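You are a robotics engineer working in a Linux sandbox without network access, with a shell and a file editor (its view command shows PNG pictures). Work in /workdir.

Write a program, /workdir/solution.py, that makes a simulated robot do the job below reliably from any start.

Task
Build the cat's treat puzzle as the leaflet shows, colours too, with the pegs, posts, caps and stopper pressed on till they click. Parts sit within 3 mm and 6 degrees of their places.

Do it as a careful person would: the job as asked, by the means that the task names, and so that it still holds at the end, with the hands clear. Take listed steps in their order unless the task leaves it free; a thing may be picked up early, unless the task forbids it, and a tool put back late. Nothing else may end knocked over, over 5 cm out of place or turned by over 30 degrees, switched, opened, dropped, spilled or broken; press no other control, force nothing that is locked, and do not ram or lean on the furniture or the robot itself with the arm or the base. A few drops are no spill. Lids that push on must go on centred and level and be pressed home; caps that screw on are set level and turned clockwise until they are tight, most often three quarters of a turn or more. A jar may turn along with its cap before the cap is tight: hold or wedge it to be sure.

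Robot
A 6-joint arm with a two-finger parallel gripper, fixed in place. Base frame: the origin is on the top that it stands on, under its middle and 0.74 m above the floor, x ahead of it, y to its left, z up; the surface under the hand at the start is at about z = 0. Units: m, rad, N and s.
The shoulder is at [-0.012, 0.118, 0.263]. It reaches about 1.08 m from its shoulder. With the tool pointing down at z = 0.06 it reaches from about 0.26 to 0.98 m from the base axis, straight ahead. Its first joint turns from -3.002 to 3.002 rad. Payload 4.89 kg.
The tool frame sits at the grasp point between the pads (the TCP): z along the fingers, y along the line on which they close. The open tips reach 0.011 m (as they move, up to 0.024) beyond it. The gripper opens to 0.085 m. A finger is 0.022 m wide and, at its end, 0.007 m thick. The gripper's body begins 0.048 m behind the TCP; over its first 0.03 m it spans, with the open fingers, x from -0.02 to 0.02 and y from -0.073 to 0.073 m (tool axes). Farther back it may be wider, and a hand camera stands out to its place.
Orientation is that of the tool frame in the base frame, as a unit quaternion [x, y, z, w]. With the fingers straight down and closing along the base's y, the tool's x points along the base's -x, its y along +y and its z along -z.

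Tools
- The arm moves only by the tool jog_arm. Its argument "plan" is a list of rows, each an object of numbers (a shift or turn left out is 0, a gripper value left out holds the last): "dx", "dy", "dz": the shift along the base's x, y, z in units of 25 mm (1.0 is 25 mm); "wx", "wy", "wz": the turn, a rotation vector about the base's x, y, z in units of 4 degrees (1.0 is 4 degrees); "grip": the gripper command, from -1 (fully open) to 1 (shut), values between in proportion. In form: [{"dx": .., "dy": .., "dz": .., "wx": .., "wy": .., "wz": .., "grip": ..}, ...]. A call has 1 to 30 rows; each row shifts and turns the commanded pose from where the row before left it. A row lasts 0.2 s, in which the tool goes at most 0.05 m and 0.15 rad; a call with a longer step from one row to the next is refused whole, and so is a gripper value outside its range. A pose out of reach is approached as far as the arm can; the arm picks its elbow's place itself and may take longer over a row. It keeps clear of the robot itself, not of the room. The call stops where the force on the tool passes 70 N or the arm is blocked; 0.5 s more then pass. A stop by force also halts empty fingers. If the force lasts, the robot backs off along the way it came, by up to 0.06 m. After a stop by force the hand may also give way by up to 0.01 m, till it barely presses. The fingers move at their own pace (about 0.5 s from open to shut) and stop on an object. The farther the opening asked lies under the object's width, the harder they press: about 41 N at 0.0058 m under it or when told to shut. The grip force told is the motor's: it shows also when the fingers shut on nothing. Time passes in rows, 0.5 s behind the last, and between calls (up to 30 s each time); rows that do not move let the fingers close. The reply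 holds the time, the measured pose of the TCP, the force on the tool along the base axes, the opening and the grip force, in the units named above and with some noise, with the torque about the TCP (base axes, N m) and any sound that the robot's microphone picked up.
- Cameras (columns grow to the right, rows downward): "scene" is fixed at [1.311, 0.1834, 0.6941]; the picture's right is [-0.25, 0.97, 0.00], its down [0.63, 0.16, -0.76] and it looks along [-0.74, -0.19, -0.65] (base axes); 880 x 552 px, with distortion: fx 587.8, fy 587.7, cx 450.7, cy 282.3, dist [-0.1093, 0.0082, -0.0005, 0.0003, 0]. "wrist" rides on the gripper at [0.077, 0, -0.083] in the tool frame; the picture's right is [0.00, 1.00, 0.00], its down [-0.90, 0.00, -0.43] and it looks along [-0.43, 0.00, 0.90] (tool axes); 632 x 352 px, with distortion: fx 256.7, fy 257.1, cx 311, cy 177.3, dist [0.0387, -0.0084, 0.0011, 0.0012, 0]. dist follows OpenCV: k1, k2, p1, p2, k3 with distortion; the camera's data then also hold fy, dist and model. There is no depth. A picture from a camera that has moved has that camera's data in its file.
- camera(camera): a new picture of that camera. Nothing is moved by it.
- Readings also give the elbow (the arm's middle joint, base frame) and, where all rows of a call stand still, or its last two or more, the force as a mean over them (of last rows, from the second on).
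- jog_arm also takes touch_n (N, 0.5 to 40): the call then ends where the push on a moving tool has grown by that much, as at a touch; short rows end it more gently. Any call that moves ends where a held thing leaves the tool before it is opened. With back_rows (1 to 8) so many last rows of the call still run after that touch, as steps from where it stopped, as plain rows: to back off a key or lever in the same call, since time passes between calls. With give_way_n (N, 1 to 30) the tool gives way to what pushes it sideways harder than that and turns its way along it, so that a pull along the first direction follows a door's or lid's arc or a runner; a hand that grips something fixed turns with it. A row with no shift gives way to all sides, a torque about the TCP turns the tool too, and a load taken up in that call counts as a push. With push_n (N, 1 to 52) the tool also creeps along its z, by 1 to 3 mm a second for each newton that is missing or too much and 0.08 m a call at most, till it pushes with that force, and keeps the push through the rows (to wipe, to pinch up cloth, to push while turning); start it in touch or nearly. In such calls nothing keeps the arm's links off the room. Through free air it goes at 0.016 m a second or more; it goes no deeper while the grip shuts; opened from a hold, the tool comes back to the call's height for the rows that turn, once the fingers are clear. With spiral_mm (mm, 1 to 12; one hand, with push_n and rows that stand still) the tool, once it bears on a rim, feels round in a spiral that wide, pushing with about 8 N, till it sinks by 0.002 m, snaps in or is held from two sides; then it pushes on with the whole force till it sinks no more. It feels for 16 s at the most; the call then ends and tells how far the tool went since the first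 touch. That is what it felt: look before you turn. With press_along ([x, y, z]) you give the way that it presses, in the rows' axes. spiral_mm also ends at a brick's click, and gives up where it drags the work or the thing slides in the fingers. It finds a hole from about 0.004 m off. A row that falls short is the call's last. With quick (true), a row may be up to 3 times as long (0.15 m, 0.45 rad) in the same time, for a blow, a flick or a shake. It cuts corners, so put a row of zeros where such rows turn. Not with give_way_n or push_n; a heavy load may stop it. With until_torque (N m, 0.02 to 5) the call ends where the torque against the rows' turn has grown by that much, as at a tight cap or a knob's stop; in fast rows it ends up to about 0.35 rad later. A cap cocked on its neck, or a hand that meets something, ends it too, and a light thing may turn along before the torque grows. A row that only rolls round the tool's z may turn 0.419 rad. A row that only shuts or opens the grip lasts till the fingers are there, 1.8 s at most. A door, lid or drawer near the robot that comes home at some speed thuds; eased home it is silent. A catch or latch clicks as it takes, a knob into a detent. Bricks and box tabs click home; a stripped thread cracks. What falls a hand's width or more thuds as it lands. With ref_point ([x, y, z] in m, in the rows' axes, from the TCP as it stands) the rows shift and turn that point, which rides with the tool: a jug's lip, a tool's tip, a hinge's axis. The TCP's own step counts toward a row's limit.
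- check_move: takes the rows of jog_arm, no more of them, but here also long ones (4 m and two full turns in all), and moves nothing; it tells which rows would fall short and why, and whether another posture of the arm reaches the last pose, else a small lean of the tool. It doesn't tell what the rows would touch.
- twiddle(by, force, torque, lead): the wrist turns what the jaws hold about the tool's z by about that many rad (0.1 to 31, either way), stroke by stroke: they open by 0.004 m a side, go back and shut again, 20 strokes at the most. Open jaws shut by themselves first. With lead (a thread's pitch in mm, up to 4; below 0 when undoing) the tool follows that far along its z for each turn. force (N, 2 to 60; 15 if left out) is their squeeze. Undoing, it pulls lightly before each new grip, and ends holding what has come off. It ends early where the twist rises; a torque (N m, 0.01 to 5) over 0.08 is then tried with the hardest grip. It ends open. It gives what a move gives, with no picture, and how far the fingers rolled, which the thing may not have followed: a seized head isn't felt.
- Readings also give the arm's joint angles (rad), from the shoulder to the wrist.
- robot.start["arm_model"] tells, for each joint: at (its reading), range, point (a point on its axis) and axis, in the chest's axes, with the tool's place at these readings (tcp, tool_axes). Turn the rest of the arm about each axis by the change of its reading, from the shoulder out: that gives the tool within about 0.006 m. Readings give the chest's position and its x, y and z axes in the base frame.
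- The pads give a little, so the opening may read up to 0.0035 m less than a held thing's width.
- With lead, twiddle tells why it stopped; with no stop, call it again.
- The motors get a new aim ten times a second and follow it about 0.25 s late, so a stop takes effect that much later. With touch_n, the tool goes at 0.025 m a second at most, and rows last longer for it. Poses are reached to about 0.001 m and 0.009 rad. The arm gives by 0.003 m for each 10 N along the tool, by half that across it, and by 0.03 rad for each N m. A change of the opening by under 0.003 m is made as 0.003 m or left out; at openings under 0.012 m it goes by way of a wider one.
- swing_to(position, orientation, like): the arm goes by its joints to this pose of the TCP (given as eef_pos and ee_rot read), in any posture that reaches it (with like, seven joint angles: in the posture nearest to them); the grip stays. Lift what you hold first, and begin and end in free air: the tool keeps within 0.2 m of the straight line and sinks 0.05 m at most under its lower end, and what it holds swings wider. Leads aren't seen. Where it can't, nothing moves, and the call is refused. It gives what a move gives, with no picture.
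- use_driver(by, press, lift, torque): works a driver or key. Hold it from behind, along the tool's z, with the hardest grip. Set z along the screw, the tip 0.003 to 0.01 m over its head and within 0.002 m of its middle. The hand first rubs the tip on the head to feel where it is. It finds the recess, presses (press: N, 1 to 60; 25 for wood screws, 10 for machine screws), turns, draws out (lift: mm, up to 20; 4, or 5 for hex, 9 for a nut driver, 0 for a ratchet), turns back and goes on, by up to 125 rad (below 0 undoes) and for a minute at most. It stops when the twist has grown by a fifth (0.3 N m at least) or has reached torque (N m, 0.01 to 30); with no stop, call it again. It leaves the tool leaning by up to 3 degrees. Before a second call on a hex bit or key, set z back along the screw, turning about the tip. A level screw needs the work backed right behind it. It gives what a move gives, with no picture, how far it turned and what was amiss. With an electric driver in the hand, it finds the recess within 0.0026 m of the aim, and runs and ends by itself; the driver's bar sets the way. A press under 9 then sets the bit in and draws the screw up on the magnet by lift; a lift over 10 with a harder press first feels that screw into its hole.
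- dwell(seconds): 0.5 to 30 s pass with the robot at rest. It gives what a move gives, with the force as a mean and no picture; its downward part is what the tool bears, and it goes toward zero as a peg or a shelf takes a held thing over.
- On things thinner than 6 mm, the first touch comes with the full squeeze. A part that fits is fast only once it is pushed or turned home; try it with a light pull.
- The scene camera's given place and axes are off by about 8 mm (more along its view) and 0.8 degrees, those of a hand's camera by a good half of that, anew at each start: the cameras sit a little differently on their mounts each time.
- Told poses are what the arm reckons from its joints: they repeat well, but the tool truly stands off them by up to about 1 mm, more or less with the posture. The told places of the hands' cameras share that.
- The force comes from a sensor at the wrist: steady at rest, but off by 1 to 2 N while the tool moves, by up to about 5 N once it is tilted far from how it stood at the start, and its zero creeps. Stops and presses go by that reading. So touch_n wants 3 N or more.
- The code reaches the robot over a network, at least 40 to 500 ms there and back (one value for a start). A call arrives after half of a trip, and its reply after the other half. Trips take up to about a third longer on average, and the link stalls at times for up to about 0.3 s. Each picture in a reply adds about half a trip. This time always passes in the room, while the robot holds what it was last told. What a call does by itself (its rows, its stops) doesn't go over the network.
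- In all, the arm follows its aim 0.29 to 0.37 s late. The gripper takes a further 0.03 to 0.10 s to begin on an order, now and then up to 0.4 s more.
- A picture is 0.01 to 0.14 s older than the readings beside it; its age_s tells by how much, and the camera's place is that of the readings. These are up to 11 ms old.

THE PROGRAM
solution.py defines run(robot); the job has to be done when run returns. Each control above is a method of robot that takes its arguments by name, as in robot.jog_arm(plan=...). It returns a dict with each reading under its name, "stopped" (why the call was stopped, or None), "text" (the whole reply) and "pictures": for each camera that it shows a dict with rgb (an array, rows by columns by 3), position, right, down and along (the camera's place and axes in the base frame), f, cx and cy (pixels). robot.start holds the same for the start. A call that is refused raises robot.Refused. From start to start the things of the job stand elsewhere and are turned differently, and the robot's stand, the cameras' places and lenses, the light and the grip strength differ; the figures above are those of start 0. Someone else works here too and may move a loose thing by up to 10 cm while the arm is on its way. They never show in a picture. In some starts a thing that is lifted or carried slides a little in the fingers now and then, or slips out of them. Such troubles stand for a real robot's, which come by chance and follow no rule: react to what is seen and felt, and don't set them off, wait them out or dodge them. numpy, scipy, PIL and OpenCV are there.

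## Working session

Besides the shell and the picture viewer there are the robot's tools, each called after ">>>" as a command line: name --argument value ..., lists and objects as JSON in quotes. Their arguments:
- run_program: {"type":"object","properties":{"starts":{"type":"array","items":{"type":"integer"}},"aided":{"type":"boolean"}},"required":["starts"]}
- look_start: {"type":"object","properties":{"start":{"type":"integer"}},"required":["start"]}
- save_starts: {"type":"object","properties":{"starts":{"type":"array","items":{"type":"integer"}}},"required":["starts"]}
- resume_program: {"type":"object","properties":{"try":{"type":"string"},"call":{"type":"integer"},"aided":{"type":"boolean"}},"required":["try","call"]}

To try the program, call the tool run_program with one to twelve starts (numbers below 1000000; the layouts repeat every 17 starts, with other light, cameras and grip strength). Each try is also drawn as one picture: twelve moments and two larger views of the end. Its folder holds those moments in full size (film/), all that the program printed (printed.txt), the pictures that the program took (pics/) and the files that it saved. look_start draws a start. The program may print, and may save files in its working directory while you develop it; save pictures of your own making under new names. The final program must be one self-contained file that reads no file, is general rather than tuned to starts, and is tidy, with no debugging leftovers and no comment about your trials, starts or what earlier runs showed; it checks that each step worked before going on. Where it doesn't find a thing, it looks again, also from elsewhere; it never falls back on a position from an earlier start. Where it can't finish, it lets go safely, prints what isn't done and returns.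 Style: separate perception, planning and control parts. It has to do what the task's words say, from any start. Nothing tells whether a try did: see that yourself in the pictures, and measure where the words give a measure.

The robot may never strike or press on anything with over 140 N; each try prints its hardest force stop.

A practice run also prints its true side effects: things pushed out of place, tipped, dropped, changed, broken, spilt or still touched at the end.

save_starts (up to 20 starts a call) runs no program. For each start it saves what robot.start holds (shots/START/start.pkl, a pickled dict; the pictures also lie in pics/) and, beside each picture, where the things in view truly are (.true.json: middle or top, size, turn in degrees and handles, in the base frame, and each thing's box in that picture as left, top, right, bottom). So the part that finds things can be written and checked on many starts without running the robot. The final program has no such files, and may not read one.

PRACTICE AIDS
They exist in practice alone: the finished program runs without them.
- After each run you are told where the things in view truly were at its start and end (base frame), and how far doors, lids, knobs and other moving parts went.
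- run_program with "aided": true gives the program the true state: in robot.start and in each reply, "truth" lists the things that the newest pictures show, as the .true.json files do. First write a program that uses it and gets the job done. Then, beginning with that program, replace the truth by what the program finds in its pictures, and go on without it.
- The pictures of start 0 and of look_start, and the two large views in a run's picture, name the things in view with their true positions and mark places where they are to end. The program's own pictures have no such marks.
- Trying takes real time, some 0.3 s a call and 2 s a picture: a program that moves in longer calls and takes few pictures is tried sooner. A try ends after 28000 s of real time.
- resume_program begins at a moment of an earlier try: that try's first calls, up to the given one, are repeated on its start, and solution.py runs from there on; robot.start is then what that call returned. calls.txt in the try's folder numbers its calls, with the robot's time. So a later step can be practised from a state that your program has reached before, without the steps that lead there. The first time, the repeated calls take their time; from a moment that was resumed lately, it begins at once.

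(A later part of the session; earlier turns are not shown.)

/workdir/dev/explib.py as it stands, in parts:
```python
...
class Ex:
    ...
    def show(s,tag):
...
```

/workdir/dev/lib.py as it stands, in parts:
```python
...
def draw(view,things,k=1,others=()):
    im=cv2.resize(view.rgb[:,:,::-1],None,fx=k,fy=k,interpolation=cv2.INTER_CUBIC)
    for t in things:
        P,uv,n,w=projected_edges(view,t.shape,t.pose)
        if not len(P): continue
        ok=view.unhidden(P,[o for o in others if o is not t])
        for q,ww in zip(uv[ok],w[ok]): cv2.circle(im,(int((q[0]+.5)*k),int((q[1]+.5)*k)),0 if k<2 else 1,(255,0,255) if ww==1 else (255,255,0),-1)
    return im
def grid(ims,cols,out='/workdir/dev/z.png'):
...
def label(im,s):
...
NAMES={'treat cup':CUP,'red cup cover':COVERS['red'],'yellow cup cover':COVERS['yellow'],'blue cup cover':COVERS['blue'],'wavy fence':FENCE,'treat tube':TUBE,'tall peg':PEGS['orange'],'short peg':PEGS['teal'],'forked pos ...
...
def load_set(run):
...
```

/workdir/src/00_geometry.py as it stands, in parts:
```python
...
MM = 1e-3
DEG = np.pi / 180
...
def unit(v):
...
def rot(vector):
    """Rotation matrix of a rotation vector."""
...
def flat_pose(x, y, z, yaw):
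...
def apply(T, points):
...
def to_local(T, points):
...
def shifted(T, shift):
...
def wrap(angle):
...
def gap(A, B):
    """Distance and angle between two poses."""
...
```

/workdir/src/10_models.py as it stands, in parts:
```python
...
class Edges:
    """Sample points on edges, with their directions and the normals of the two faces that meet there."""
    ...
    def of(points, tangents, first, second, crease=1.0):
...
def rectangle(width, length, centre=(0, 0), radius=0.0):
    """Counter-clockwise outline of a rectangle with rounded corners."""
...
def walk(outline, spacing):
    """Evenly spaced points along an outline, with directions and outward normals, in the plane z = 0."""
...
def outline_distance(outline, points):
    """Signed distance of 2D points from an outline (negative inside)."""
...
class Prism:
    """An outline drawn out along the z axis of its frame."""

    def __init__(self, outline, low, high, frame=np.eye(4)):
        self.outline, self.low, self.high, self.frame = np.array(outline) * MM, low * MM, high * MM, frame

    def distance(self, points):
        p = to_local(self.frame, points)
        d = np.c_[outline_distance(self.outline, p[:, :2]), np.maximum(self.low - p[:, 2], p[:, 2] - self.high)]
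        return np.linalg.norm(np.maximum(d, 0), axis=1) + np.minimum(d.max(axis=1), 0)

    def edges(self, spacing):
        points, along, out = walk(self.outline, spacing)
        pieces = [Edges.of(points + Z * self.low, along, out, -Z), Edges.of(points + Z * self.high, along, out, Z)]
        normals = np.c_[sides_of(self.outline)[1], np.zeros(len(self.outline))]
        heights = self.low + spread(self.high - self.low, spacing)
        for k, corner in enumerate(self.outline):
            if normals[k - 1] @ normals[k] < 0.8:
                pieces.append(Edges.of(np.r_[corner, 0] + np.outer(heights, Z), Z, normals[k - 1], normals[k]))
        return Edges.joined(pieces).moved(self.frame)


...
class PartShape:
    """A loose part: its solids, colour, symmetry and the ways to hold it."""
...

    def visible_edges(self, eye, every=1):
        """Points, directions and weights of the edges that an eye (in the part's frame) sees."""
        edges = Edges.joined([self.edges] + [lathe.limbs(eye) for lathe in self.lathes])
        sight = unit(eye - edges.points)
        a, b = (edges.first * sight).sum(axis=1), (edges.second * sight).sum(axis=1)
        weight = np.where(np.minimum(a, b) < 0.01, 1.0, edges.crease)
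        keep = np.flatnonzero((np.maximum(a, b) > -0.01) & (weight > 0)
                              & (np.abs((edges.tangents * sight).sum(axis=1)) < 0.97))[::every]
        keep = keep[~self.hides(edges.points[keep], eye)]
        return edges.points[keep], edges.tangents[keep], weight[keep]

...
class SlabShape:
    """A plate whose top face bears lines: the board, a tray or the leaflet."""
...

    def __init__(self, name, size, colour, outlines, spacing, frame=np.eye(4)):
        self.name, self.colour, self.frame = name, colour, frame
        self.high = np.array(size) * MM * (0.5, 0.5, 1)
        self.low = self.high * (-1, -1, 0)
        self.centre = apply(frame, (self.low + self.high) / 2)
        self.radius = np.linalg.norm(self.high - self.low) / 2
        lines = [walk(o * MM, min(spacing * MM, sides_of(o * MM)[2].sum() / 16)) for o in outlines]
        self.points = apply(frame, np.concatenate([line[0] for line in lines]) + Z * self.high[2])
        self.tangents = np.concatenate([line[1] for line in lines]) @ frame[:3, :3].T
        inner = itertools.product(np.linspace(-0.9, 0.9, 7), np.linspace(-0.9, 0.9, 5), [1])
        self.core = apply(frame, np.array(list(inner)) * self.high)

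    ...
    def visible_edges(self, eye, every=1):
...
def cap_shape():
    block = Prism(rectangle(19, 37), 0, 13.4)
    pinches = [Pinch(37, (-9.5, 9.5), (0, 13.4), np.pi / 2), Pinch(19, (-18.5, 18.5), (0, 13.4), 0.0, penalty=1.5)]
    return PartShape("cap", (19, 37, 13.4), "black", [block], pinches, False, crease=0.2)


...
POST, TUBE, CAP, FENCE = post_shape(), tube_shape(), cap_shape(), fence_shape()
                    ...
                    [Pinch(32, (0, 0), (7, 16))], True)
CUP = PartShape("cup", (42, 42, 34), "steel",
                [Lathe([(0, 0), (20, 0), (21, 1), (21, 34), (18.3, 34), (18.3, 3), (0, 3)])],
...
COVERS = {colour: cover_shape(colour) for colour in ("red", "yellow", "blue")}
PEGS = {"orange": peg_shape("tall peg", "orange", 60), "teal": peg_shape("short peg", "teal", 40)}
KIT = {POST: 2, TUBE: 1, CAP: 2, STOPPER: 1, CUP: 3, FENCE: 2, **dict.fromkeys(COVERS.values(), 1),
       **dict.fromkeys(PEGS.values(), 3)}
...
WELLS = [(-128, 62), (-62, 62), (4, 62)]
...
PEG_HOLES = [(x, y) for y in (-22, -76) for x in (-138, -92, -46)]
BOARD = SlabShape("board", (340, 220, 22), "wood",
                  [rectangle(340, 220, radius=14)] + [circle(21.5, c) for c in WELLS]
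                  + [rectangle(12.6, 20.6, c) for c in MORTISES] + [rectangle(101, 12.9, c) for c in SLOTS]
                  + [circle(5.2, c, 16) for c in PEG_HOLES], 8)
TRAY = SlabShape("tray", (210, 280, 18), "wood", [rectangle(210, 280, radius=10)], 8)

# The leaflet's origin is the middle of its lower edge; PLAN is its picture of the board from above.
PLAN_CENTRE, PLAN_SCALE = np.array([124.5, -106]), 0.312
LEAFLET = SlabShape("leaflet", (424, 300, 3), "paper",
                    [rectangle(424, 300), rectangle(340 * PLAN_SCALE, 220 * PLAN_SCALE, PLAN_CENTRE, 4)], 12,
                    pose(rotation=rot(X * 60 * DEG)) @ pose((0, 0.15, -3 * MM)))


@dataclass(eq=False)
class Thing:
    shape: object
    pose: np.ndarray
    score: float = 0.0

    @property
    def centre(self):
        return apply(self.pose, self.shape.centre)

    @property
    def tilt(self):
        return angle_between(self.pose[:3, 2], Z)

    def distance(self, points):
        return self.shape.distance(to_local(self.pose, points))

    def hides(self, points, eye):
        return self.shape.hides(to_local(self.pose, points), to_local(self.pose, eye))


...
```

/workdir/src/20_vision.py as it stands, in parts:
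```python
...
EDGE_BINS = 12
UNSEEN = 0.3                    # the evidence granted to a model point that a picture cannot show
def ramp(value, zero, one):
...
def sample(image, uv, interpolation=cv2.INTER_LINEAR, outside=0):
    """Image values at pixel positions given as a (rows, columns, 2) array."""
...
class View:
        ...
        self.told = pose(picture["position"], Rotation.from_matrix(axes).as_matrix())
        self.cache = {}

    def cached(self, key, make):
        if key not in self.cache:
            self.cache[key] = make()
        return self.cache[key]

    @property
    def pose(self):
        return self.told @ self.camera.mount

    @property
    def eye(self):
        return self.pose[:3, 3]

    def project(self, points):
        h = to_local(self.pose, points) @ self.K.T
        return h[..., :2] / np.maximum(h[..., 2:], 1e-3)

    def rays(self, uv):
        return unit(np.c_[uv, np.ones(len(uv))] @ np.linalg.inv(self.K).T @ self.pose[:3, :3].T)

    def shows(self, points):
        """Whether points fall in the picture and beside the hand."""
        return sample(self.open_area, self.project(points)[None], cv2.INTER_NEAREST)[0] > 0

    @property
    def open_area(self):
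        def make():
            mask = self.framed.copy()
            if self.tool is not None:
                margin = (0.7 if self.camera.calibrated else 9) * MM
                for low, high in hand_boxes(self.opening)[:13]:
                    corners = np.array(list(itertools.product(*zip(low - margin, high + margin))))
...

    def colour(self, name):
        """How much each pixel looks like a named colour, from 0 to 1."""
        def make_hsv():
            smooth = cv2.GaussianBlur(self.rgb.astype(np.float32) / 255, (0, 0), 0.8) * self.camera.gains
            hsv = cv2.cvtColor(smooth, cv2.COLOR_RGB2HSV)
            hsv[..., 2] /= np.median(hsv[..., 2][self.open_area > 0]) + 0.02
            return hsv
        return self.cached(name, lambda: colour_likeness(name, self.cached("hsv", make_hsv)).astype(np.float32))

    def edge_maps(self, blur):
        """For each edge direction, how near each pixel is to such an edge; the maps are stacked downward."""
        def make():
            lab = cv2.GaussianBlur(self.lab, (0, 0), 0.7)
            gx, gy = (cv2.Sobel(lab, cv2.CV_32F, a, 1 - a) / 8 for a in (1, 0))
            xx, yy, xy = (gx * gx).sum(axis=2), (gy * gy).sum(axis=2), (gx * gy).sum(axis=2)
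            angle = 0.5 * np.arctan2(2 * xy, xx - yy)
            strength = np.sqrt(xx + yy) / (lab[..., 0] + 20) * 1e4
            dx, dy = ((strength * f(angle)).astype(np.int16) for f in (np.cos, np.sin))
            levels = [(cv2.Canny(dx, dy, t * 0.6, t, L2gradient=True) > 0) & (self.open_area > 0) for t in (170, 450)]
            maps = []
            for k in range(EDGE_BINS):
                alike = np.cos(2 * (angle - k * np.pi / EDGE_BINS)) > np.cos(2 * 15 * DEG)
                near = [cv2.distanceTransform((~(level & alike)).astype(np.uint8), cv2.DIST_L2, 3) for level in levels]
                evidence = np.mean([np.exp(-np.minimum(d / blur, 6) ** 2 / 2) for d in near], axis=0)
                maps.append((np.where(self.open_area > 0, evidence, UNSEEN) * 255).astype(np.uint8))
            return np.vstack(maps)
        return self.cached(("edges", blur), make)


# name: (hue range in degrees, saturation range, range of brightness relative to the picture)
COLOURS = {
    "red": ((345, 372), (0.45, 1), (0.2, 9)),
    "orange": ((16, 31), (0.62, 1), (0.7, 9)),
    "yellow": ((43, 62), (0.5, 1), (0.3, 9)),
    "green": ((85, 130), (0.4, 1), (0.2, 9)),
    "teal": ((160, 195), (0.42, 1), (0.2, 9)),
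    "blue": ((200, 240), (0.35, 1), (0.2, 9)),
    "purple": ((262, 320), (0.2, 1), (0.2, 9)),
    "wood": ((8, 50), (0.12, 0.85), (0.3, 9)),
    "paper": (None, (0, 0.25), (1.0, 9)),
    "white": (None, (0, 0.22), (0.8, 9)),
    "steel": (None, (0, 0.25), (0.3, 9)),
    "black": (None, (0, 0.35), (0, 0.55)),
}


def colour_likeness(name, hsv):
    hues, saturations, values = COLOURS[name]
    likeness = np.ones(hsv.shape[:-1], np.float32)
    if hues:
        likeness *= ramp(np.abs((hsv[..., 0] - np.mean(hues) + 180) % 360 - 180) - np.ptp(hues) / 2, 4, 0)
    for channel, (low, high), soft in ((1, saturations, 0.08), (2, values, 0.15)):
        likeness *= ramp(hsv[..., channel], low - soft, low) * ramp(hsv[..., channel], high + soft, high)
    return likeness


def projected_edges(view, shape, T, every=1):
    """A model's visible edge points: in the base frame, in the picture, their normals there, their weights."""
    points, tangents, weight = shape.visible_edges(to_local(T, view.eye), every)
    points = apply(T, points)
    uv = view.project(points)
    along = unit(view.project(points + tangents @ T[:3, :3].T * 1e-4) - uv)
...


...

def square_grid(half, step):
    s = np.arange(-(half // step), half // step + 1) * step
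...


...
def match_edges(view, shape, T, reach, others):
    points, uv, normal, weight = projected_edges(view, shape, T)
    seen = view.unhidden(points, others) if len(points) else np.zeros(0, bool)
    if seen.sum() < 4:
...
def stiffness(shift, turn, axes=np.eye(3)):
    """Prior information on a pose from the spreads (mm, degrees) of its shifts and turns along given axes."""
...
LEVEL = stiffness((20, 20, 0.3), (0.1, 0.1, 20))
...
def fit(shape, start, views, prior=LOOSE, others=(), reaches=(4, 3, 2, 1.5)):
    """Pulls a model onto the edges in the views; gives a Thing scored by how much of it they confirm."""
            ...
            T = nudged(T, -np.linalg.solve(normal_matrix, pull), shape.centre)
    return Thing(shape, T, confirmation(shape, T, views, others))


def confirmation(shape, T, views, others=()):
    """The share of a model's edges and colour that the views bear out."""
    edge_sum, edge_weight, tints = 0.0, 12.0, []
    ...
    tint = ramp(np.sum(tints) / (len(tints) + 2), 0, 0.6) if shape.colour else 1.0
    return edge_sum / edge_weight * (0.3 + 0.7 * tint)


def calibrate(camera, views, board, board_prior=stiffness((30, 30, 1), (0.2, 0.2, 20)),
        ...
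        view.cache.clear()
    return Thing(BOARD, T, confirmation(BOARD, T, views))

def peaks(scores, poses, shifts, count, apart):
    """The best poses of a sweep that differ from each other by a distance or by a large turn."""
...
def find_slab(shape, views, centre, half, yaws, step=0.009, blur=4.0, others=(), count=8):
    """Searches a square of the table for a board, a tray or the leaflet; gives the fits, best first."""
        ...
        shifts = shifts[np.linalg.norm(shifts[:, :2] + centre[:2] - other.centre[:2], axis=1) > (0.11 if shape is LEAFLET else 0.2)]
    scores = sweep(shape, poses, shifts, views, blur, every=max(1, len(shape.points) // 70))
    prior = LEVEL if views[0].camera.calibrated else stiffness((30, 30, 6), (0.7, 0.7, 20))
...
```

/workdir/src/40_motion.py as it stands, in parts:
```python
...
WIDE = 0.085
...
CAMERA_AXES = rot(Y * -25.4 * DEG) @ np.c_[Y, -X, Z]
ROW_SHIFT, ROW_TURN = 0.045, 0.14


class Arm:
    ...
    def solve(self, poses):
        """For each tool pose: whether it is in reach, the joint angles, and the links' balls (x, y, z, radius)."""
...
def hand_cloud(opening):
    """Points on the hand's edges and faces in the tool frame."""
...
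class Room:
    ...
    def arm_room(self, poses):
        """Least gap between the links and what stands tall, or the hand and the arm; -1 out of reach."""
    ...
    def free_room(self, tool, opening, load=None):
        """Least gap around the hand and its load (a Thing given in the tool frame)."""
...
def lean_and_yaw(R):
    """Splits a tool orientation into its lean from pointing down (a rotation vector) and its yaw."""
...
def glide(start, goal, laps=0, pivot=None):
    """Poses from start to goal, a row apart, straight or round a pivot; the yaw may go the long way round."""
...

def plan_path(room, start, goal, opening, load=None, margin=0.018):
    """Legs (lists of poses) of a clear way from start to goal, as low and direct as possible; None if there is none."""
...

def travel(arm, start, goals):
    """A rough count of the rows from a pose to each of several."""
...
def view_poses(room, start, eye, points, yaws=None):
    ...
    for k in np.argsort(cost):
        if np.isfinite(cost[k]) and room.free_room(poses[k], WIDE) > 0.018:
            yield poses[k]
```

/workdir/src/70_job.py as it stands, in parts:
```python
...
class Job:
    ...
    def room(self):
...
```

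```bash
cd /workdir; cat > dev/a.py <<'E'
exec(open('/workdir/dev/lib.py').read())
ims=[]
for s,ks in ((13,(0,7,12,13,14)),(0,(0,1,7,13)),(15,(7,9,12))):
    V,S,T=load_set(f'runs/012_start{s}')
    ims+=[label(draw(V[k],S,1,S),(s,k)) for k in ks]
grid(ims,3)
E
python dev/a.py
```

```text
(no output)
```

View /workdir/dev/z.png

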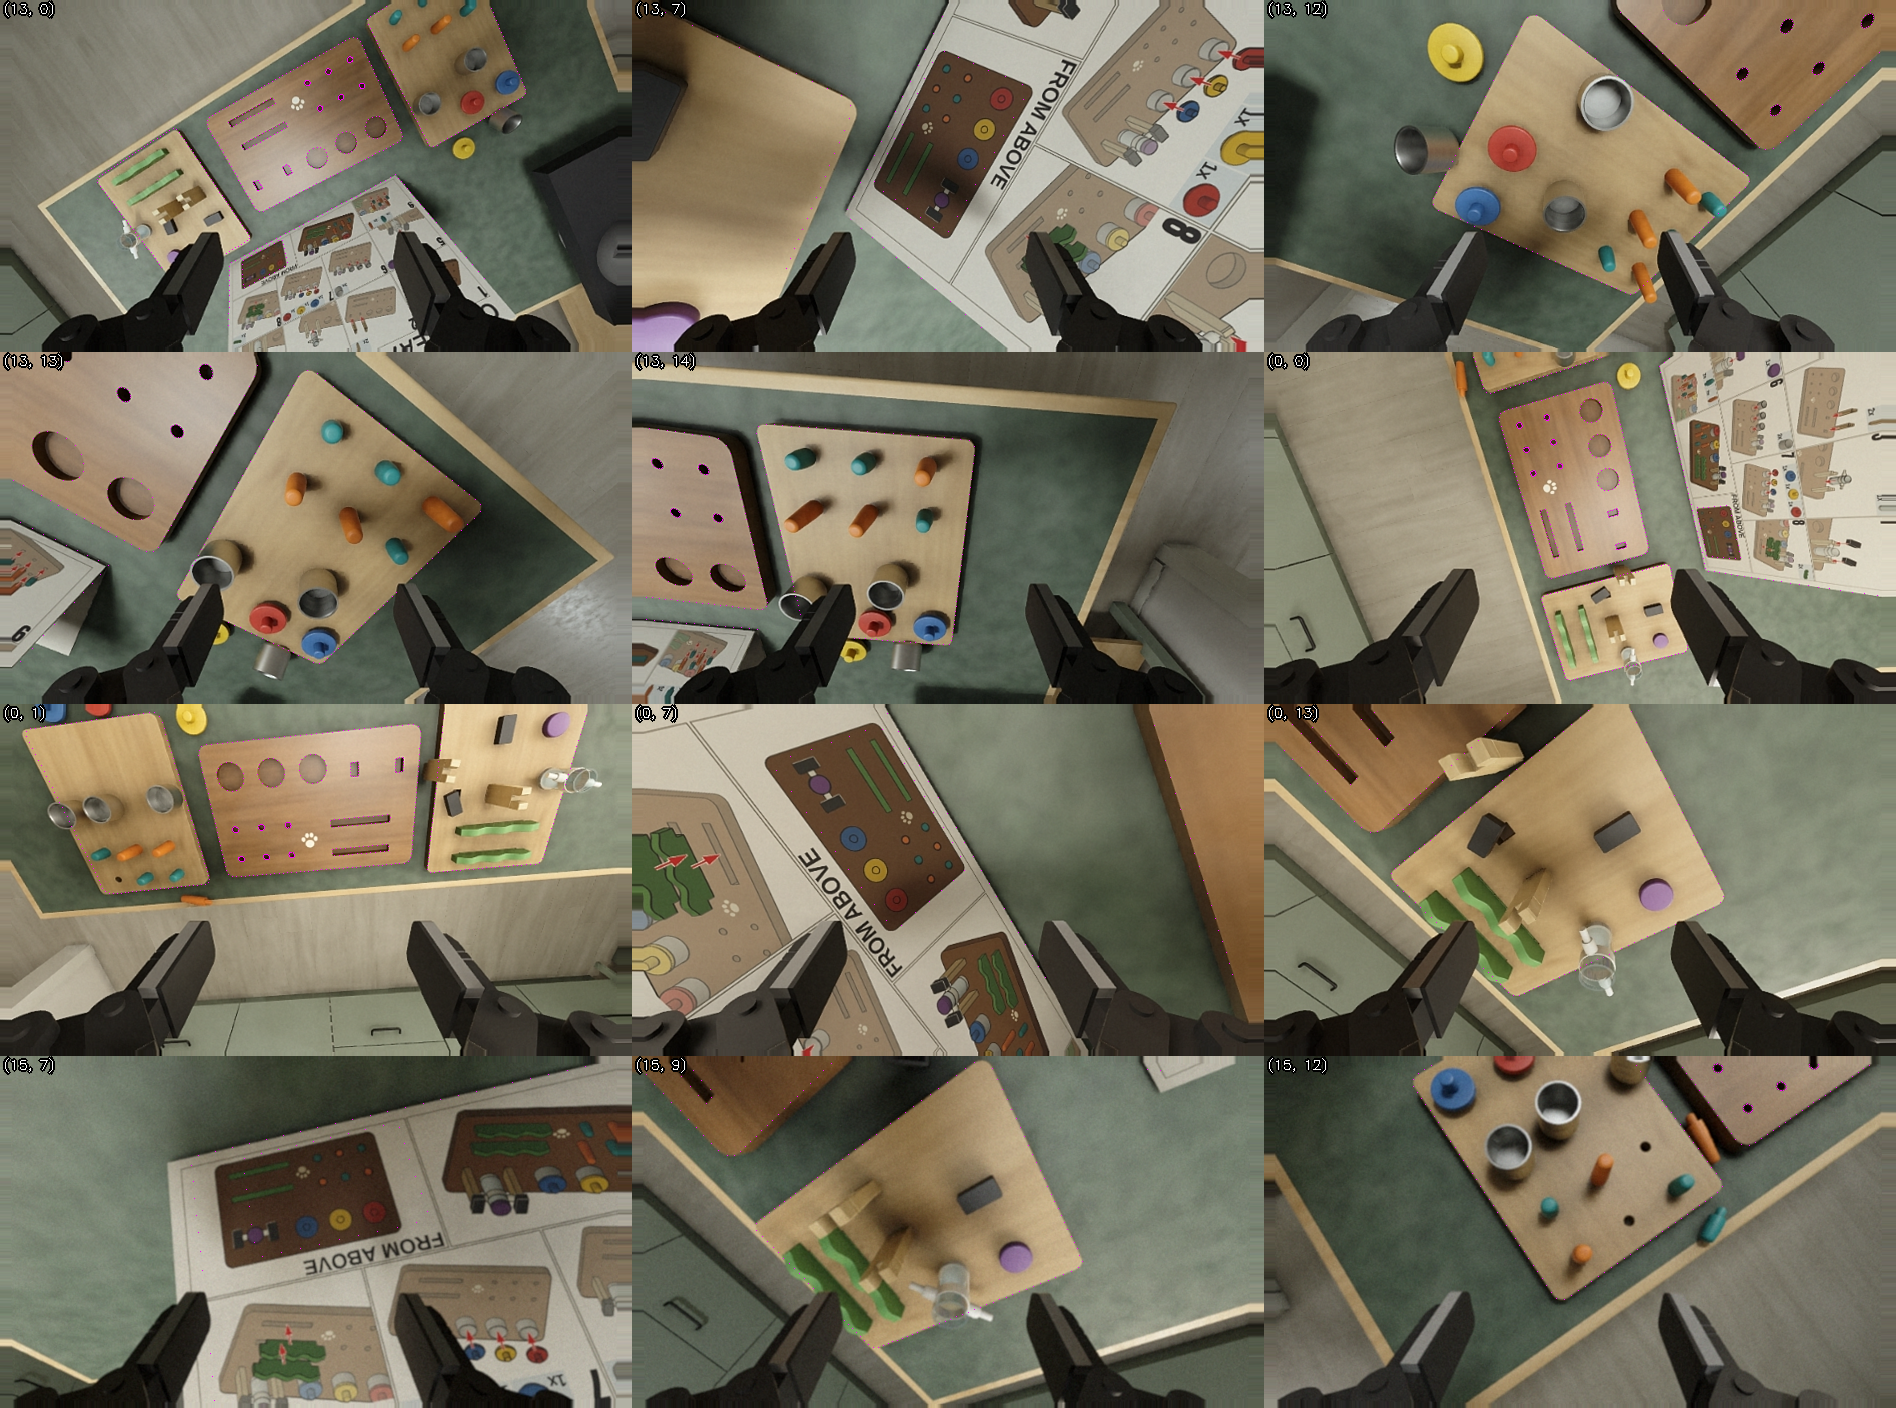

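```bash
cd /workdir; cat > dev/a.py <<'E'
exec(open('/workdir/dev/lib.py').read())
for s in (13,0,10,12,4):
    V,S,T=load_set(f'runs/012_start{s}')
    ims=[]
    for t in S[2:]:
        best=[]
        for w in (200,205,210,215,220,230):
          for l in (270,280,290):
            sh=SlabShape('t',(w,l,18),'wood',[rectangle(w,l,radius=10)],8)
            f=fit(sh,t.pose,V[:4]+V[8:],LEVEL,[S[1]],(8,6,4,3,2,2));best.append((round(f.score,2),w,l))
        print(s,round(to_local(S[0].pose,t.centre)[0]*1e3),sorted(best)[::-1][:3])
E
python dev/a.py
cat > dev/b.py <<'E'
exec(open('/workdir/dev/lib.py').read())
stats={}
for run in sorted(glob.glob('runs/012_*'))+['runs/009_start5']:
    V,S,T=load_set(run)
    px=np.concatenate([sample(v.rgb,v.project(P)[None])[0][v.shows(P)] for v in V[:8] for P in [apply(S[1].pose@LEAFLET.frame,square_grid(.14,.01)*(1.4,1,1)+(0,0,.003))]]).astype(float)
    b=px.sum(1);w=px[(b>np.percentile(b,60))&(px.max(1)<250)];w=np.median(w/w.mean(1,keepdims=True),0);print(run,w.round(3))
    for wb in (0,1):
      for t in T:
        sh=NAMES[t['name']]
        if t['tilt']>1 or sh in (TUBE,): continue
        P=apply(flat_pose(*t['centre'][:2],t['foot_top_z'][0],t['yaw']*DEG),sh.core);P=P[P[:,2]>.02]
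        if not len(P): continue
        for v in V[8:]:
            if v.shows(P).all():
                img=v.rgb.astype(np.float32)/255/(w.astype(np.float32) if wb else 1)
                hsv=cv2.cvtColor(sample(img,v.project(P)[None]),cv2.COLOR_RGB2HSV)[0];hsv[:,0]=(hsv[:,0]+30)%360-30;hsv[:,2]/=np.median(img.max(2)[v.open_area>0])+.02
                stats.setdefault((sh.colour,wb),[]).append(hsv)
      for nm,th in (('board',S[0]),('tray',S[2]),('tray',S[3]),('table',Thing(BOARD,S[0].pose@pose((0,0,-.022))))):
        P=apply(th.pose,th.shape.core if nm!='table' else np.c_[np.linspace(-.15,.15,20),np.full(20,.125),np.full(20,.022)])
        for v in V:
            img=v.rgb.astype(np.float32)/255/(w.astype(np.float32) if wb else 1)
            hsv=cv2.cvtColor(sample(img,v.project(P)[None]),cv2.COLOR_RGB2HSV)[0][v.shows(P)];hsv[:,2]/=np.median(img.max(2)[v.open_area>0])+.02
            stats.setdefault((nm,wb),[]).append(hsv)
for k in sorted(stats):
    a=np.concatenate(stats[k]);print(k,len(a),*[np.percentile(a[:,c],(3,15,50,85,97)).round(2 if c else 0) for c in range(3)])
E
python dev/b.py
```

```text
13 -308 [(np.float64(0.9), 210, 280), (np.float64(0.78), 210, 290), (np.float64(0.74), 210, 270)]
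13 326 [(np.float64(0.88), 210, 280), (np.float64(0.74), 210, 290), (np.float64(0.73), 210, 270)]
0 308 [(np.float64(0.89), 210, 280), (np.float64(0.78), 210, 290), (np.float64(0.74), 210, 270)]
0 -316 [(np.float64(0.76), 220, 280), (np.float64(0.7), 215, 280), (np.float64(0.64), 220, 290)]
10 336 [(np.float64(0.87), 210, 280), (np.float64(0.77), 210, 290), (np.float64(0.76), 210, 270)]
10 -305 [(np.float64(0.75), 220, 280), (np.float64(0.75), 215, 280), (np.float64(0.64), 220, 290)]
12 342 [(np.float64(0.86), 210, 280), (np.float64(0.73), 210, 290), (np.float64(0.73), 210, 270)]
12 -315 [(np.float64(0.72), 220, 280), (np.float64(0.69), 215, 280), (np.float64(0.59), 230, 280)]
4 -320 [(np.float64(0.92), 210, 280), (np.float64(0.78), 210, 290), (np.float64(0.75), 210, 270)]
4 312 [(np.float64(0.87), 210, 280), (np.float64(0.74), 210, 270), (np.float64(0.72), 210, 290)]
runs/012_start0 [1.06 1.02 0.92]
runs/012_start1 [1.08 1.01 0.91]
runs/012_start10 [1.07 1.01 0.92]
runs/012_start12 [1.07 1.01 0.92]
runs/012_start13 [1.02 1.02 0.96]
runs/012_start15 [1.04 1.02 0.94]
runs/012_start16 [1.06 1.02 0.92]
runs/012_start2 [1.05 1.02 0.94]
runs/012_start4 [1.03 1.01 0.96]
runs/012_start6 [1.01 1.02 0.97]
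runs/012_start7 [1.03 1.01 0.96]
runs/012_start9 [1.03 1.01 0.96]
runs/009_start5 [1.06 1.03 0.91]
('blue', 0) 408 [211. 212. 213. 216. 220.] [0.22 0.35 0.48 0.58 0.64] [0.49 0.69 1.11 1.32 1.46]
('blue', 1) 408 [214. 215. 217. 219. 221.] [0.29 0.41 0.53 0.62 0.67] [0.55 0.78 1.2  1.43 1.56]
('board', 0) 3628 [26. 28. 30. 32. 40.] [0.12 0.23 0.4  0.52 0.61] [0.68 0.92 1.15 1.37 1.56]
('board', 1) 3628 [15. 24. 28. 31. 91.] [0.05 0.14 0.33 0.46 0.55] [0.67 0.91 1.14 1.35 1.54]
('green', 0) 840 [ 51.  84.  95. 105. 110.] [0.21 0.29 0.39 0.53 0.57] [0.42 0.63 1.06 1.29 1.41]
('green', 1) 840 [ 53.  88. 106. 115. 127.] [0.17 0.24 0.35 0.49 0.54] [0.42 0.63 1.07 1.29 1.43]
('orange', 0) 1580 [19. 21. 25. 29. 31.] [0.54 0.71 0.81 0.86 0.89] [0.73 0.83 1.1  1.53 1.74]
('orange', 1) 1580 [19. 21. 25. 29. 31.] [0.5  0.68 0.8  0.85 0.87] [0.73 0.82 1.1  1.51 1.72]
('red', 0) 362 [ 5.  6.  8. 11. 14.] [0.31 0.42 0.63 0.75 0.79] [0.77 0.99 1.34 1.58 1.74]
('red', 1) 362 [-3.  2.  5.  8. 11.] [0.25 0.35 0.6  0.71 0.76] [0.76 0.98 1.33 1.55 1.68]
('steel', 0) 1424 [32. 35. 41. 60. 91.] [0.03 0.07 0.18 0.48 0.57] [0.27 0.39 0.81 1.22 1.65]
('steel', 1) 1424 [ 26.  35.  44. 205. 240.] [0.01 0.03 0.09 0.42 0.51] [0.27 0.39 0.8  1.22 1.71]
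('table', 0) 2369 [ 29.  31.  83. 110. 127.] [0.07 0.09 0.15 0.41 0.5 ] [0.56 0.76 0.91 1.13 1.31]
('table', 1) 2369 [ 28.  30. 140. 158. 168.] [0.06 0.08 0.11 0.35 0.44] [0.57 0.78 0.92 1.13 1.3 ]
('teal', 0) 1170 [ 96. 147. 171. 177. 180.] [0.27 0.34 0.5  0.58 0.62] [0.33 0.44 0.83 1.14 1.32]
('teal', 1) 1170 [116. 158. 180. 185. 188.] [0.26 0.36 0.52 0.6  0.63] [0.34 0.45 0.86 1.2  1.39]
('tray', 0) 5179 [ 27.  34.  37.  47. 105.] [0.12 0.28 0.38 0.52 0.77] [0.48 0.77 1.19 1.45 1.6 ]
('tray', 1) 5179 [ 27.  34.  37.  53. 180.] [0.06 0.21 0.31 0.47 0.74] [0.49 0.77 1.19 1.44 1.57]
('yellow', 0) 450 [41. 44. 47. 50. 54.] [0.34 0.43 0.59 0.71 0.83] [1.02 1.34 1.62 1.84 2.01]
('yellow', 1) 450 [44. 47. 49. 51. 52.] [0.27 0.37 0.54 0.68 0.81] [1.02 1.32 1.6  1.8  1.92]
```

```bash
cd /workdir; python - <<'E'
p='/workdir/src/10_models.py';s=open(p).read()
s=s.replace('''    """An outline drawn out along the z axis of its frame."""

    def __init__(self, outline, low, high, frame=np.eye(4)):
        self.outline, self.low, self.high, self.frame = np.array(outline) * MM, low * MM, high * MM, frame

    def distance(self, points):
        p = to_local(self.frame, points)
        d = np.c_[outline_distance(self.outline, p[:, :2]), np.maximum(self.low - p[:, 2], p[:, 2] - self.high)]
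        return np.linalg.norm(np.maximum(d, 0), axis=1) + np.minimum(d.max(axis=1), 0)

    def edges(self, spacing):
        points, along, out = walk(self.outline, spacing)
        pieces = [Edges.of(points + Z * self.low, along, out, -Z), Edges.of(points + Z * self.high, along, out, Z)]
''','''    """An outline drawn out along the z axis of its frame, perhaps with a pocket (a Prism) in its lower face."""

    def __init__(self, outline, low, high, frame=np.eye(4), pocket=None):
        self.outline, self.low, self.high = np.array(outline) * MM, low * MM, high * MM
        self.frame, self.pocket = frame, pocket

    def distance(self, points):
        p = to_local(self.frame, points)
        d = np.c_[outline_distance(self.outline, p[:, :2]), np.maximum(self.low - p[:, 2], p[:, 2] - self.high)]
        d = np.linalg.norm(np.maximum(d, 0), axis=1) + np.minimum(d.max(axis=1), 0)
        return np.maximum(d, -self.pocket.distance(p)) if self.pocket else d

    def edges(self, spacing):
        points, along, out = walk(self.outline, spacing)
        pieces = [Edges.of(points + Z * self.low, along, out, -Z), Edges.of(points + Z * self.high, along, out, Z)]
        if self.pocket:
            points, along, _ = walk(self.pocket.outline, spacing)
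            pieces.append(Edges.of(points + Z * self.low, along, -Z, -Z, 3.0))
''')
s=s.replace("block = Prism(rectangle(19, 37), 0, 13.4)","block = Prism(rectangle(19, 37), 0, 13.4, pocket=Prism(rectangle(12.6, 30.6), -9, 10))")
s=s.replace('''    def visible_edges(self, eye, every=1):
        """Points, directions and weights of the edges that an eye (in the part's frame) sees."""''','''    def visible_edges(self, eye):
        """Points, directions and weights of the edges that an eye (in the part's frame) sees."""''')
s=s.replace("< 0.97))[::every]","< 0.97))")
s=s.replace('''    def __init__(self, name, size, colour, outlines, spacing, frame=np.eye(4)):
        self.name, self.colour, self.frame = name, colour, frame
''','''    def __init__(self, name, size, colour, outlines, spacing, frame=np.eye(4), plain_sides=False):
        self.name, self.colour, self.frame, self.plain_sides = name, colour, frame, plain_sides
''')
s=s.replace('''    def visible_edges(self, eye, every=1):
        keep = slice(None, None if to_local(self.frame, eye)[2] > 0.03 else 0, every)
        return self.points[keep], self.tangents[keep], np.ones(len(self.points))[keep]
''','''    def visible_edges(self, eye):
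        count = len(self.points) if to_local(self.frame, eye)[2] > 0.03 else 0
        points, tangents, weight = self.points[:count], self.tangents[:count], np.ones(count)
        if self.plain_sides:
            facing = ((eye - points) * np.cross(tangents, Z)).sum(axis=1) > 0
            return (np.r_[points, points[facing] * (1, 1, 0)], np.r_[tangents, tangents[facing]],
                    np.r_[np.where(facing, 0.5, 1.0), 0.5 * weight[facing]])
        return points, tangents, weight
''')
s=s.replace('[rectangle(210, 280, radius=10)], 8)','[rectangle(210, 280, radius=10)], 8, plain_sides=True)')
a=s.index("# The leaflet's origin");b=s.index("@dataclass(eq=False)")
s=s[:a]+'''# The leaflet's origin is the middle of its lower edge; PLAN is its picture of the board from above.
PLAN_CENTRE, PLAN_SCALE = np.array([124.5, -106]), 0.312
PLAN_OUTLINE = rectangle(340 * PLAN_SCALE, 220 * PLAN_SCALE, radius=4)
PLAN = SlabShape("plan", (340 * PLAN_SCALE, 220 * PLAN_SCALE, 0), None, [PLAN_OUTLINE], 3)
LEAFLET = SlabShape("leaflet", (424, 300, 3), "paper",
                    [rectangle(424, 300), PLAN_OUTLINE + PLAN_CENTRE, rectangle(408, 88, (0, -13)), rectangle(204, 176, (0, 31))],
                    12, pose(rotation=rot(X * 60 * DEG)) @ pose((0, 0.15, -3 * MM)))


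'''+s[b:]
open(p,'w').write(s)

p='/workdir/src/20_vision.py';s=open(p).read()
a=s.index("COLOURS = {");b=s.index("def colour_likeness")
s=s[:a]+'''COLOURS = {
    "red": ((348, 372), (0.3, 1), (0.4, 9)),
    "orange": ((17, 32), (0.66, 1), (0.7, 9)),
    "yellow": ((45, 60), (0.33, 1), (0.7, 9)),
    "green": ((85, 126), (0.26, 1), (0.3, 9)),
    "teal": ((168, 196), (0.36, 1), (0.25, 9)),
    "blue": ((208, 232), (0.28, 1), (0.3, 9)),
    "purple": ((255, 320), (0.18, 1), (0.3, 9)),
    "wood": ((10, 48), (0.12, 0.85), (0.3, 9)),
    "paper": (None, (0, 0.25), (0.9, 9)),
    "white": (None, (0, 0.22), (0.8, 9)),
    "black": (None, (0, 0.35), (0, 0.7)),
}


'''+s[b:]
a=s.index("def projected_edges");b=s.index("def square_grid")
s=s[:a]+'''def projected(view, T, points, tangents):
    """Edge points of a model: in the base frame, in the picture, and their normals there."""
    points = apply(T, points)
    uv = view.project(points)
    along = unit(view.project(points + tangents @ T[:3, :3].T * 1e-4) - uv)
    return points, uv, np.c_[along[:, 1], -along[:, 0]]


@functools.lru_cache(maxsize=None)
def sketch(shape, direction):
    """Up to 64 of a model's edge points as they show from a direction (a tuple of whole numbers)."""
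    points, tangents, weight = shape.visible_edges(shape.centre + max(0.25, 3 * shape.radius) * unit(direction))
    keep = np.unique(np.linspace(0, len(points) - 1, min(64, len(points))).astype(int))
    return points[keep], tangents[keep], (weight[keep] / weight[keep].sum()).astype(np.float32)


def sweep(shape, poses, shifts, views, blur):
    """Scores every pose at every shift (in the base frame) by the edges and the colour that the views show."""
    total = np.zeros((len(poses), len(shifts)), np.float32)
    for view in views:
        maps, eye, onto = view.edge_maps(blur), view.eye, view.K @ view.pose[:3, :3].T
        moves = (shifts @ onto.T).astype(np.float32).T.copy()

        def pixels(points):
            h = ((points - eye) @ onto.T).astype(np.float32)
            nearness = 1 / np.maximum(h[:, 2:] + moves[2], np.float32(1e-3))
            return (h[:, :1] + moves[0]) * nearness, (h[:, 1:2] + moves[1]) * nearness

        for row, T in zip(total, poses):
            points, tangents, weight = sketch(shape, tuple(np.round(7 * unit(to_local(T, eye) - shape.centre)).astype(int)))
            if len(points) < 5:
                row += UNSEEN
                continue
            points, _, normal = projected(view, T, points, tangents)
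            bins = np.round(np.arctan2(normal[:, 1], normal[:, 0]) / np.pi * EDGE_BINS) % EDGE_BINS
            u, v = pixels(points)
            v = np.clip(v, 0, view.height - 1) + (bins[:, None] * view.height).astype(np.float32)
            score = weight @ cv2.remap(maps, u, v, cv2.INTER_NEAREST, borderValue=UNSEEN * 255) / 255
            if shape.colour:
                tint = cv2.remap(view.tint(shape.colour), *pixels(apply(T, shape.core)), cv2.INTER_NEAREST, borderValue=UNSEEN)
                score = 0.6 * score + 0.4 * tint.mean(axis=0)
            row += score
    return total / len(views)


'''+s[b:]
s=s.replace('''    def edge_maps(self, blur):''','''    def tint(self, name):
        """The likeness to a colour, neutral where the hand is in the way."""
        return self.cached(("tint", name), lambda: np.where(self.open_area > 0, self.colour(name), np.float32(UNSEEN)))

    def edge_maps(self, blur):''')
s=s.replace('''    points, uv, normal, weight = projected_edges(view, shape, T)
''','''    points, tangents, weight = shape.visible_edges(to_local(T, view.eye))
    points, uv, normal = projected(view, T, points, tangents)
''')
s=s.replace("scores = sweep(shape, poses, shifts, views, blur, every=max(1, len(shape.points) // 70))","scores = sweep(shape, poses, shifts, views, blur)")
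s=s.replace('''    return Thing(shape, T, confirmation(shape, T, views, others))


def confirmation(shape, T, views, others=()):
    """The share of a model's edges and colour that the views bear out."""''','''    return judged(shape, T, views, others)


def judged(shape, T, views, others=()):
    """A Thing scored by the share of its edges and colour that the views bear out."""''')
s=s.replace('''    return edge_sum / edge_weight * (0.3 + 0.7 * tint)
''','''    score = edge_sum / edge_weight * (0.3 + 0.7 * tint)
    return Thing(shape, T, float(score), float((score - 0.3) * edge_weight), float(edge_weight))
''')
s=s.replace("return Thing(BOARD, T, confirmation(BOARD, T, views))","return judged(BOARD, T, views)")
open(p,'w').write(s)
p='/workdir/src/10_models.py';s=open(p).read()
s=s.replace('''    score: float = 0.0

''','''    score: float = 0.0          # the share of it that pictures confirmed
    evidence: float = 0.0       # how much of the pictures it explained
    seen: float = 0.0           # how many of its edge points they could show

''')
s=s.replace('CUP = PartShape("cup", (42, 42, 34), "steel",','CUP = PartShape("cup", (42, 42, 34), None,')
open(p,'w').write(s)
p='/workdir/dev/lib.py';s=open(p).read()
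s=s.replace("P,uv,n,w=projected_edges(view,t.shape,t.pose)","P,tg,w=t.shape.visible_edges(to_local(t.pose,view.eye));P,uv,n=projected(view,t.pose,P,tg)")
open(p,'w').write(s)

p='/workdir/src/40_motion.py';s=open(p).read()
a=s.index("def plan_path");b=s.index("def travel")
s=s[:a]+'''def lowest_point(tool, opening, load=None):
    """Height of the lowest point of the hand and its load."""
    low = (hand_cloud(round(opening, 3)) @ tool[2, :3]).min() + tool[2, 3]
    return min(low, apply(tool @ load.pose, load.shape.skin)[:, 2].min()) if load else low


def plan_path(room, start, goal, opening, load=None, margin=0.015):
    """Legs (lists of poses) of a clear way from start to goal: up, across over all parts, down; None if there is none."""
    ends = np.array([start, goal])
    arm_ends, hand_ends = room.arm_room(ends), [room.free_room(T, opening, load) for T in ends]
    if arm_ends[1] < 0 or hand_ends[1] < 0:
        return None

    def is_clear(leg, first):
        poses = np.array([first] + leg)
        away = np.array([[gap(T, end) for end in ends] for T in poses]) @ (0.4, 0.03)
        arm_need = np.minimum(0.012, (arm_ends - 0.003 + away / 8).min(axis=1))
        hand_need = np.minimum(margin, (np.array(hand_ends) - 0.002 + away / 8).min(axis=1))
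        return (np.abs(np.diff(room.arm.solve(poses)[1], axis=0)).max(initial=0) < 0.6
                and (room.arm_room(poses) >= arm_need)[1:].all()
                and all(room.free_room(T, opening, load) >= need for T, need in zip(leg, hand_need[1:])))

    roll = room.arm.solve(ends)[1][:, [0, 5]] @ (1, -1)
    laps = round((roll[1] - roll[0] - wrap(lean_and_yaw(goal[:3, :3])[1] - lean_and_yaw(start[:3, :3])[1])) / (2 * np.pi))
    lows = [lowest_point(T, opening, load) for T in ends]
    for level in CRUISE + np.array([0, 0.015, 0.04, 0.08, 0.12, 0.17, 0.22, 0.28]):
        a, b = (shifted(T, Z * max(level - low, 0)) for T, low in zip(ends, lows))
        rise, fall = glide(start, a), glide(b, goal)
        if is_clear(rise, start) and is_clear(fall, b):
            for pivot in (None, room.arm.shoulder):
                cross = glide(a, b, laps, pivot)
                if all(lowest_point(T, opening, load) > CRUISE - 0.005 for T in cross) and is_clear(cross, a):
                    return [leg for leg in (rise, cross, fall) if leg]
    return None


'''+s[b:]
s=s.replace("ROW_SHIFT, ROW_TURN = 0.045, 0.14\n","ROW_SHIFT, ROW_TURN = 0.045, 0.14\nCRUISE = 0.12                                       # the hand travels over this height, above any loose part\n")
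s=s.replace("if np.isfinite(cost[k]) and room.free_room(poses[k], WIDE) > 0.018:","if np.isfinite(cost[k]) and lowest_point(poses[k], WIDE) > CRUISE and room.free_room(poses[k], WIDE) > 0.018:")
open(p,'w').write(s)
E
cat > src/30_finding.py <<'E'


# ======================================================================================
# Perception: the leaflet, and finding the parts
# ======================================================================================

def balance_white(camera, views, leaflet):
    """Takes the camera's colour cast from the leaflet's paper."""
    points = apply(leaflet.pose @ LEAFLET.frame, square_grid(0.14, 0.01) * (1.4, 1, 1))
    pixels = np.concatenate([sample(v.rgb, v.project(points)[None])[0][v.shows(points)] for v in views]).astype(float)
    pixels = pixels[pixels.max(axis=1) < 250]
    if len(pixels) > 100:
        paper = pixels[pixels.sum(axis=1) >= np.percentile(pixels.sum(axis=1), 60)]
        camera.gains = np.clip(np.median(paper.mean(axis=1, keepdims=True) / paper, axis=0), 0.8, 1.25).astype(np.float32)
        for view in views:
            view.cache.clear()


def plan_pose(leaflet):
    return leaflet.pose @ LEAFLET.frame @ pose(np.r_[PLAN_CENTRE, 3] * MM)


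def read_plan(view, leaflet):
    """The colours that the leaflet's plan shows at the wells and at the peg holes; None if they are not clear."""
    guess = plan_pose(leaflet)
    shifts = square_grid(0.03, 0.002) @ guess[:3, :3].T
    prior = stiffness((10, 10, 3), (1, 2, 1), guess[:3, :3])
    fits = [fit(PLAN, T, [view], prior) for _, T in peaks(sweep(PLAN, [guess], shifts, [view], 2.0), [guess], shifts, 4, 0.005)]
    plan = max(fits, key=lambda thing: thing.score)

    def colours_at(places, radius, colours):
        patches = [apply(plan.pose, square_grid(radius, radius / 2) + np.r_[place, 0] * PLAN_SCALE * MM) for place in places]
        likeness = np.array([[sample(view.hue(c), view.project(p)[None])[0].mean() * view.shows(p).all() for c in colours]
                             for p in patches])
        return [colours[k] for k in likeness.argmax(axis=1)], likeness.max(axis=1).min()

    (covers, cover_clarity), (pegs, peg_clarity) = colours_at(WELLS, 4 * MM, list(COVERS)), colours_at(PEG_HOLES, MM, list(PEGS))
    counts_agree = sorted(covers) == sorted(COVERS) and all(pegs.count(c) == KIT[shape] for c, shape in PEGS.items())
    return (covers, pegs) if plan.score > 0.5 and counts_agree and min(cover_clarity, peg_clarity) > 0.15 else None
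E
python - <<'E'
p='/workdir/src/20_vision.py';s=open(p).read()
a=s.index("    def colour(self, name):");b=s.index("    def tint(self")
s=s[:a]+'''    @property
    def hsv(self):
        """Hue, saturation and brightness relative to the whole picture, without the camera's cast."""
        def make():
            smooth = cv2.GaussianBlur(self.rgb.astype(np.float32) / 255, (0, 0), 0.8) * self.camera.gains
            hsv = cv2.cvtColor(smooth, cv2.COLOR_RGB2HSV)
            hsv[..., 2] /= np.median(hsv[..., 2][self.open_area > 0]) + 0.02
            return hsv
        return self.cached("hsv", make)

    def colour(self, name):
        """How much each pixel looks like a named colour, from 0 to 1."""
        return self.cached(name, lambda: colour_likeness(name, self.hsv).astype(np.float32))

    def hue(self, name):
        """How near each pixel's hue is to a named colour's, however pale or dark it is printed."""
        return ramp(np.abs((self.hsv[..., 0] - np.mean(COLOURS[name][0]) + 180) % 360 - 180), 50, 10)

'''+s[b:]
open(p,'w').write(s)
E
cat > dev/a.py <<'E'
exec(open('/workdir/dev/lib.py').read())
for run in sorted(glob.glob('runs/012_*'))+['runs/009_start5']:
    V,S,T=load_set(run);B=S[0];t0=time.time()
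    F=find_slab(LEAFLET,V[:4],B.centre,.45,np.arange(0,360,4)*DEG,others=[B]);leaf=F[0]
    balance_white(V[0].camera,V,leaf)
    slabs=[B,leaf]
    for _ in range(2): slabs.append(find_slab(TRAY,V[:4],B.centre,.5,np.arange(0,180,4)*DEG,.009,3.,slabs)[0])
    print(run,np.array([f.score for f in F[:3]]),np.array([s.score for s in slabs[2:]]),[(to_local(B.pose,s.pose[:3,3])*1e3).round().tolist() for s in slabs[1:]],[(lambda r:r and ''.join(c[0] for c in r[0]+r[1]))(read_plan(V[k],leaf)) for k in (6,7)],'%.1f'%(time.time()-t0))
    pickle.dump((V[0].camera.mount,[s.pose for s in slabs]),open(run+'/set.pkl','wb'))
E
OMP_NUM_THREADS=1 python dev/a.py
```

```text
runs/012_start0 [0.76 0.57 0.  ] [0.89 0.86] [[35.0, 218.0, 1.0], [-323.0, 16.0, -0.0], [307.0, 5.0, 0.0]] [None, 'rybototot'] 6.6
runs/012_start1 [0.74 0.57 0.4 ] [0.86 0.73] [[102.0, 185.0, 2.0], [-302.0, 17.0, 1.0], [326.0, -23.0, 1.0]] [None, 'rybototot'] 6.3
runs/012_start10 [0.68 0.37 0.37] [0.87 0.84] [[86.0, 182.0, 2.0], [337.0, -4.0, -0.0], [-312.0, 17.0, 1.0]] [None, 'rybototot'] 6.6
runs/012_start12 [0.7  0.51 0.51] [0.89 0.84] [[11.0, 198.0, 2.0], [-322.0, -23.0, 0.0], [342.0, -25.0, 0.0]] [None, 'rybototot'] 6.8
runs/012_start13 [0.74 0.34 0.33] [0.91 0.76] [[84.0, 181.0, 2.0], [-308.0, 8.0, 0.0], [327.0, 17.0, 0.0]] [None, 'rybototot'] 5.8
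runs/012_start15 [0.23 0.21 0.2 ] [0.87 0.82] [[89.0, 279.0, 1.0], [331.0, -13.0, 0.0], [-313.0, 7.0, 1.0]] [None, None] 6.6
runs/012_start16 [0.55 0.18 0.16] [0.87 0.81] [[-62.0, -219.0, 2.0], [-322.0, 47.0, 0.0], [299.0, -54.0, 1.0]] ['rybototot', None] 6.9
runs/012_start2 [0.59 0.26 0.26] [0.86 0.84] [[76.0, 154.0, 1.0], [302.0, -75.0, 1.0], [-313.0, -56.0, 1.0]] [None, 'rybototot'] 5.6
runs/012_start4 [0.72 0.28 0.26] [0.92 0.88] [[22.0, 179.0, 2.0], [-319.0, -20.0, 1.0], [312.0, -59.0, 0.0]] [None, 'rybototot'] 5.2
runs/012_start6 [0.28 0.26 0.25] [0.81 0.29] [[252.0, -144.0, 0.0], [-334.0, 1.0, 1.0], [291.0, 124.0, 0.0]] [None, None] 5.8
runs/012_start7 [0.27 0.27 0.23] [0.84 0.49] [[76.0, -195.0, -1.0], [-297.0, -3.0, 1.0], [328.0, 4.0, -0.0]] [None, None] 6.8
runs/012_start9 [0.73 0.32 0.31] [0.9  0.86] [[92.0, 169.0, 3.0], [-309.0, -35.0, 1.0], [304.0, -54.0, 1.0]] [None, 'rybototot'] 6.4
runs/009_start5 [0.75 0.54 0.13] [0.91 0.83] [[-37.0, 237.0, 1.0], [315.0, 41.0, 1.0], [-318.0, 14.0, 1.0]] [None, 'rybototot'] 6.5
```

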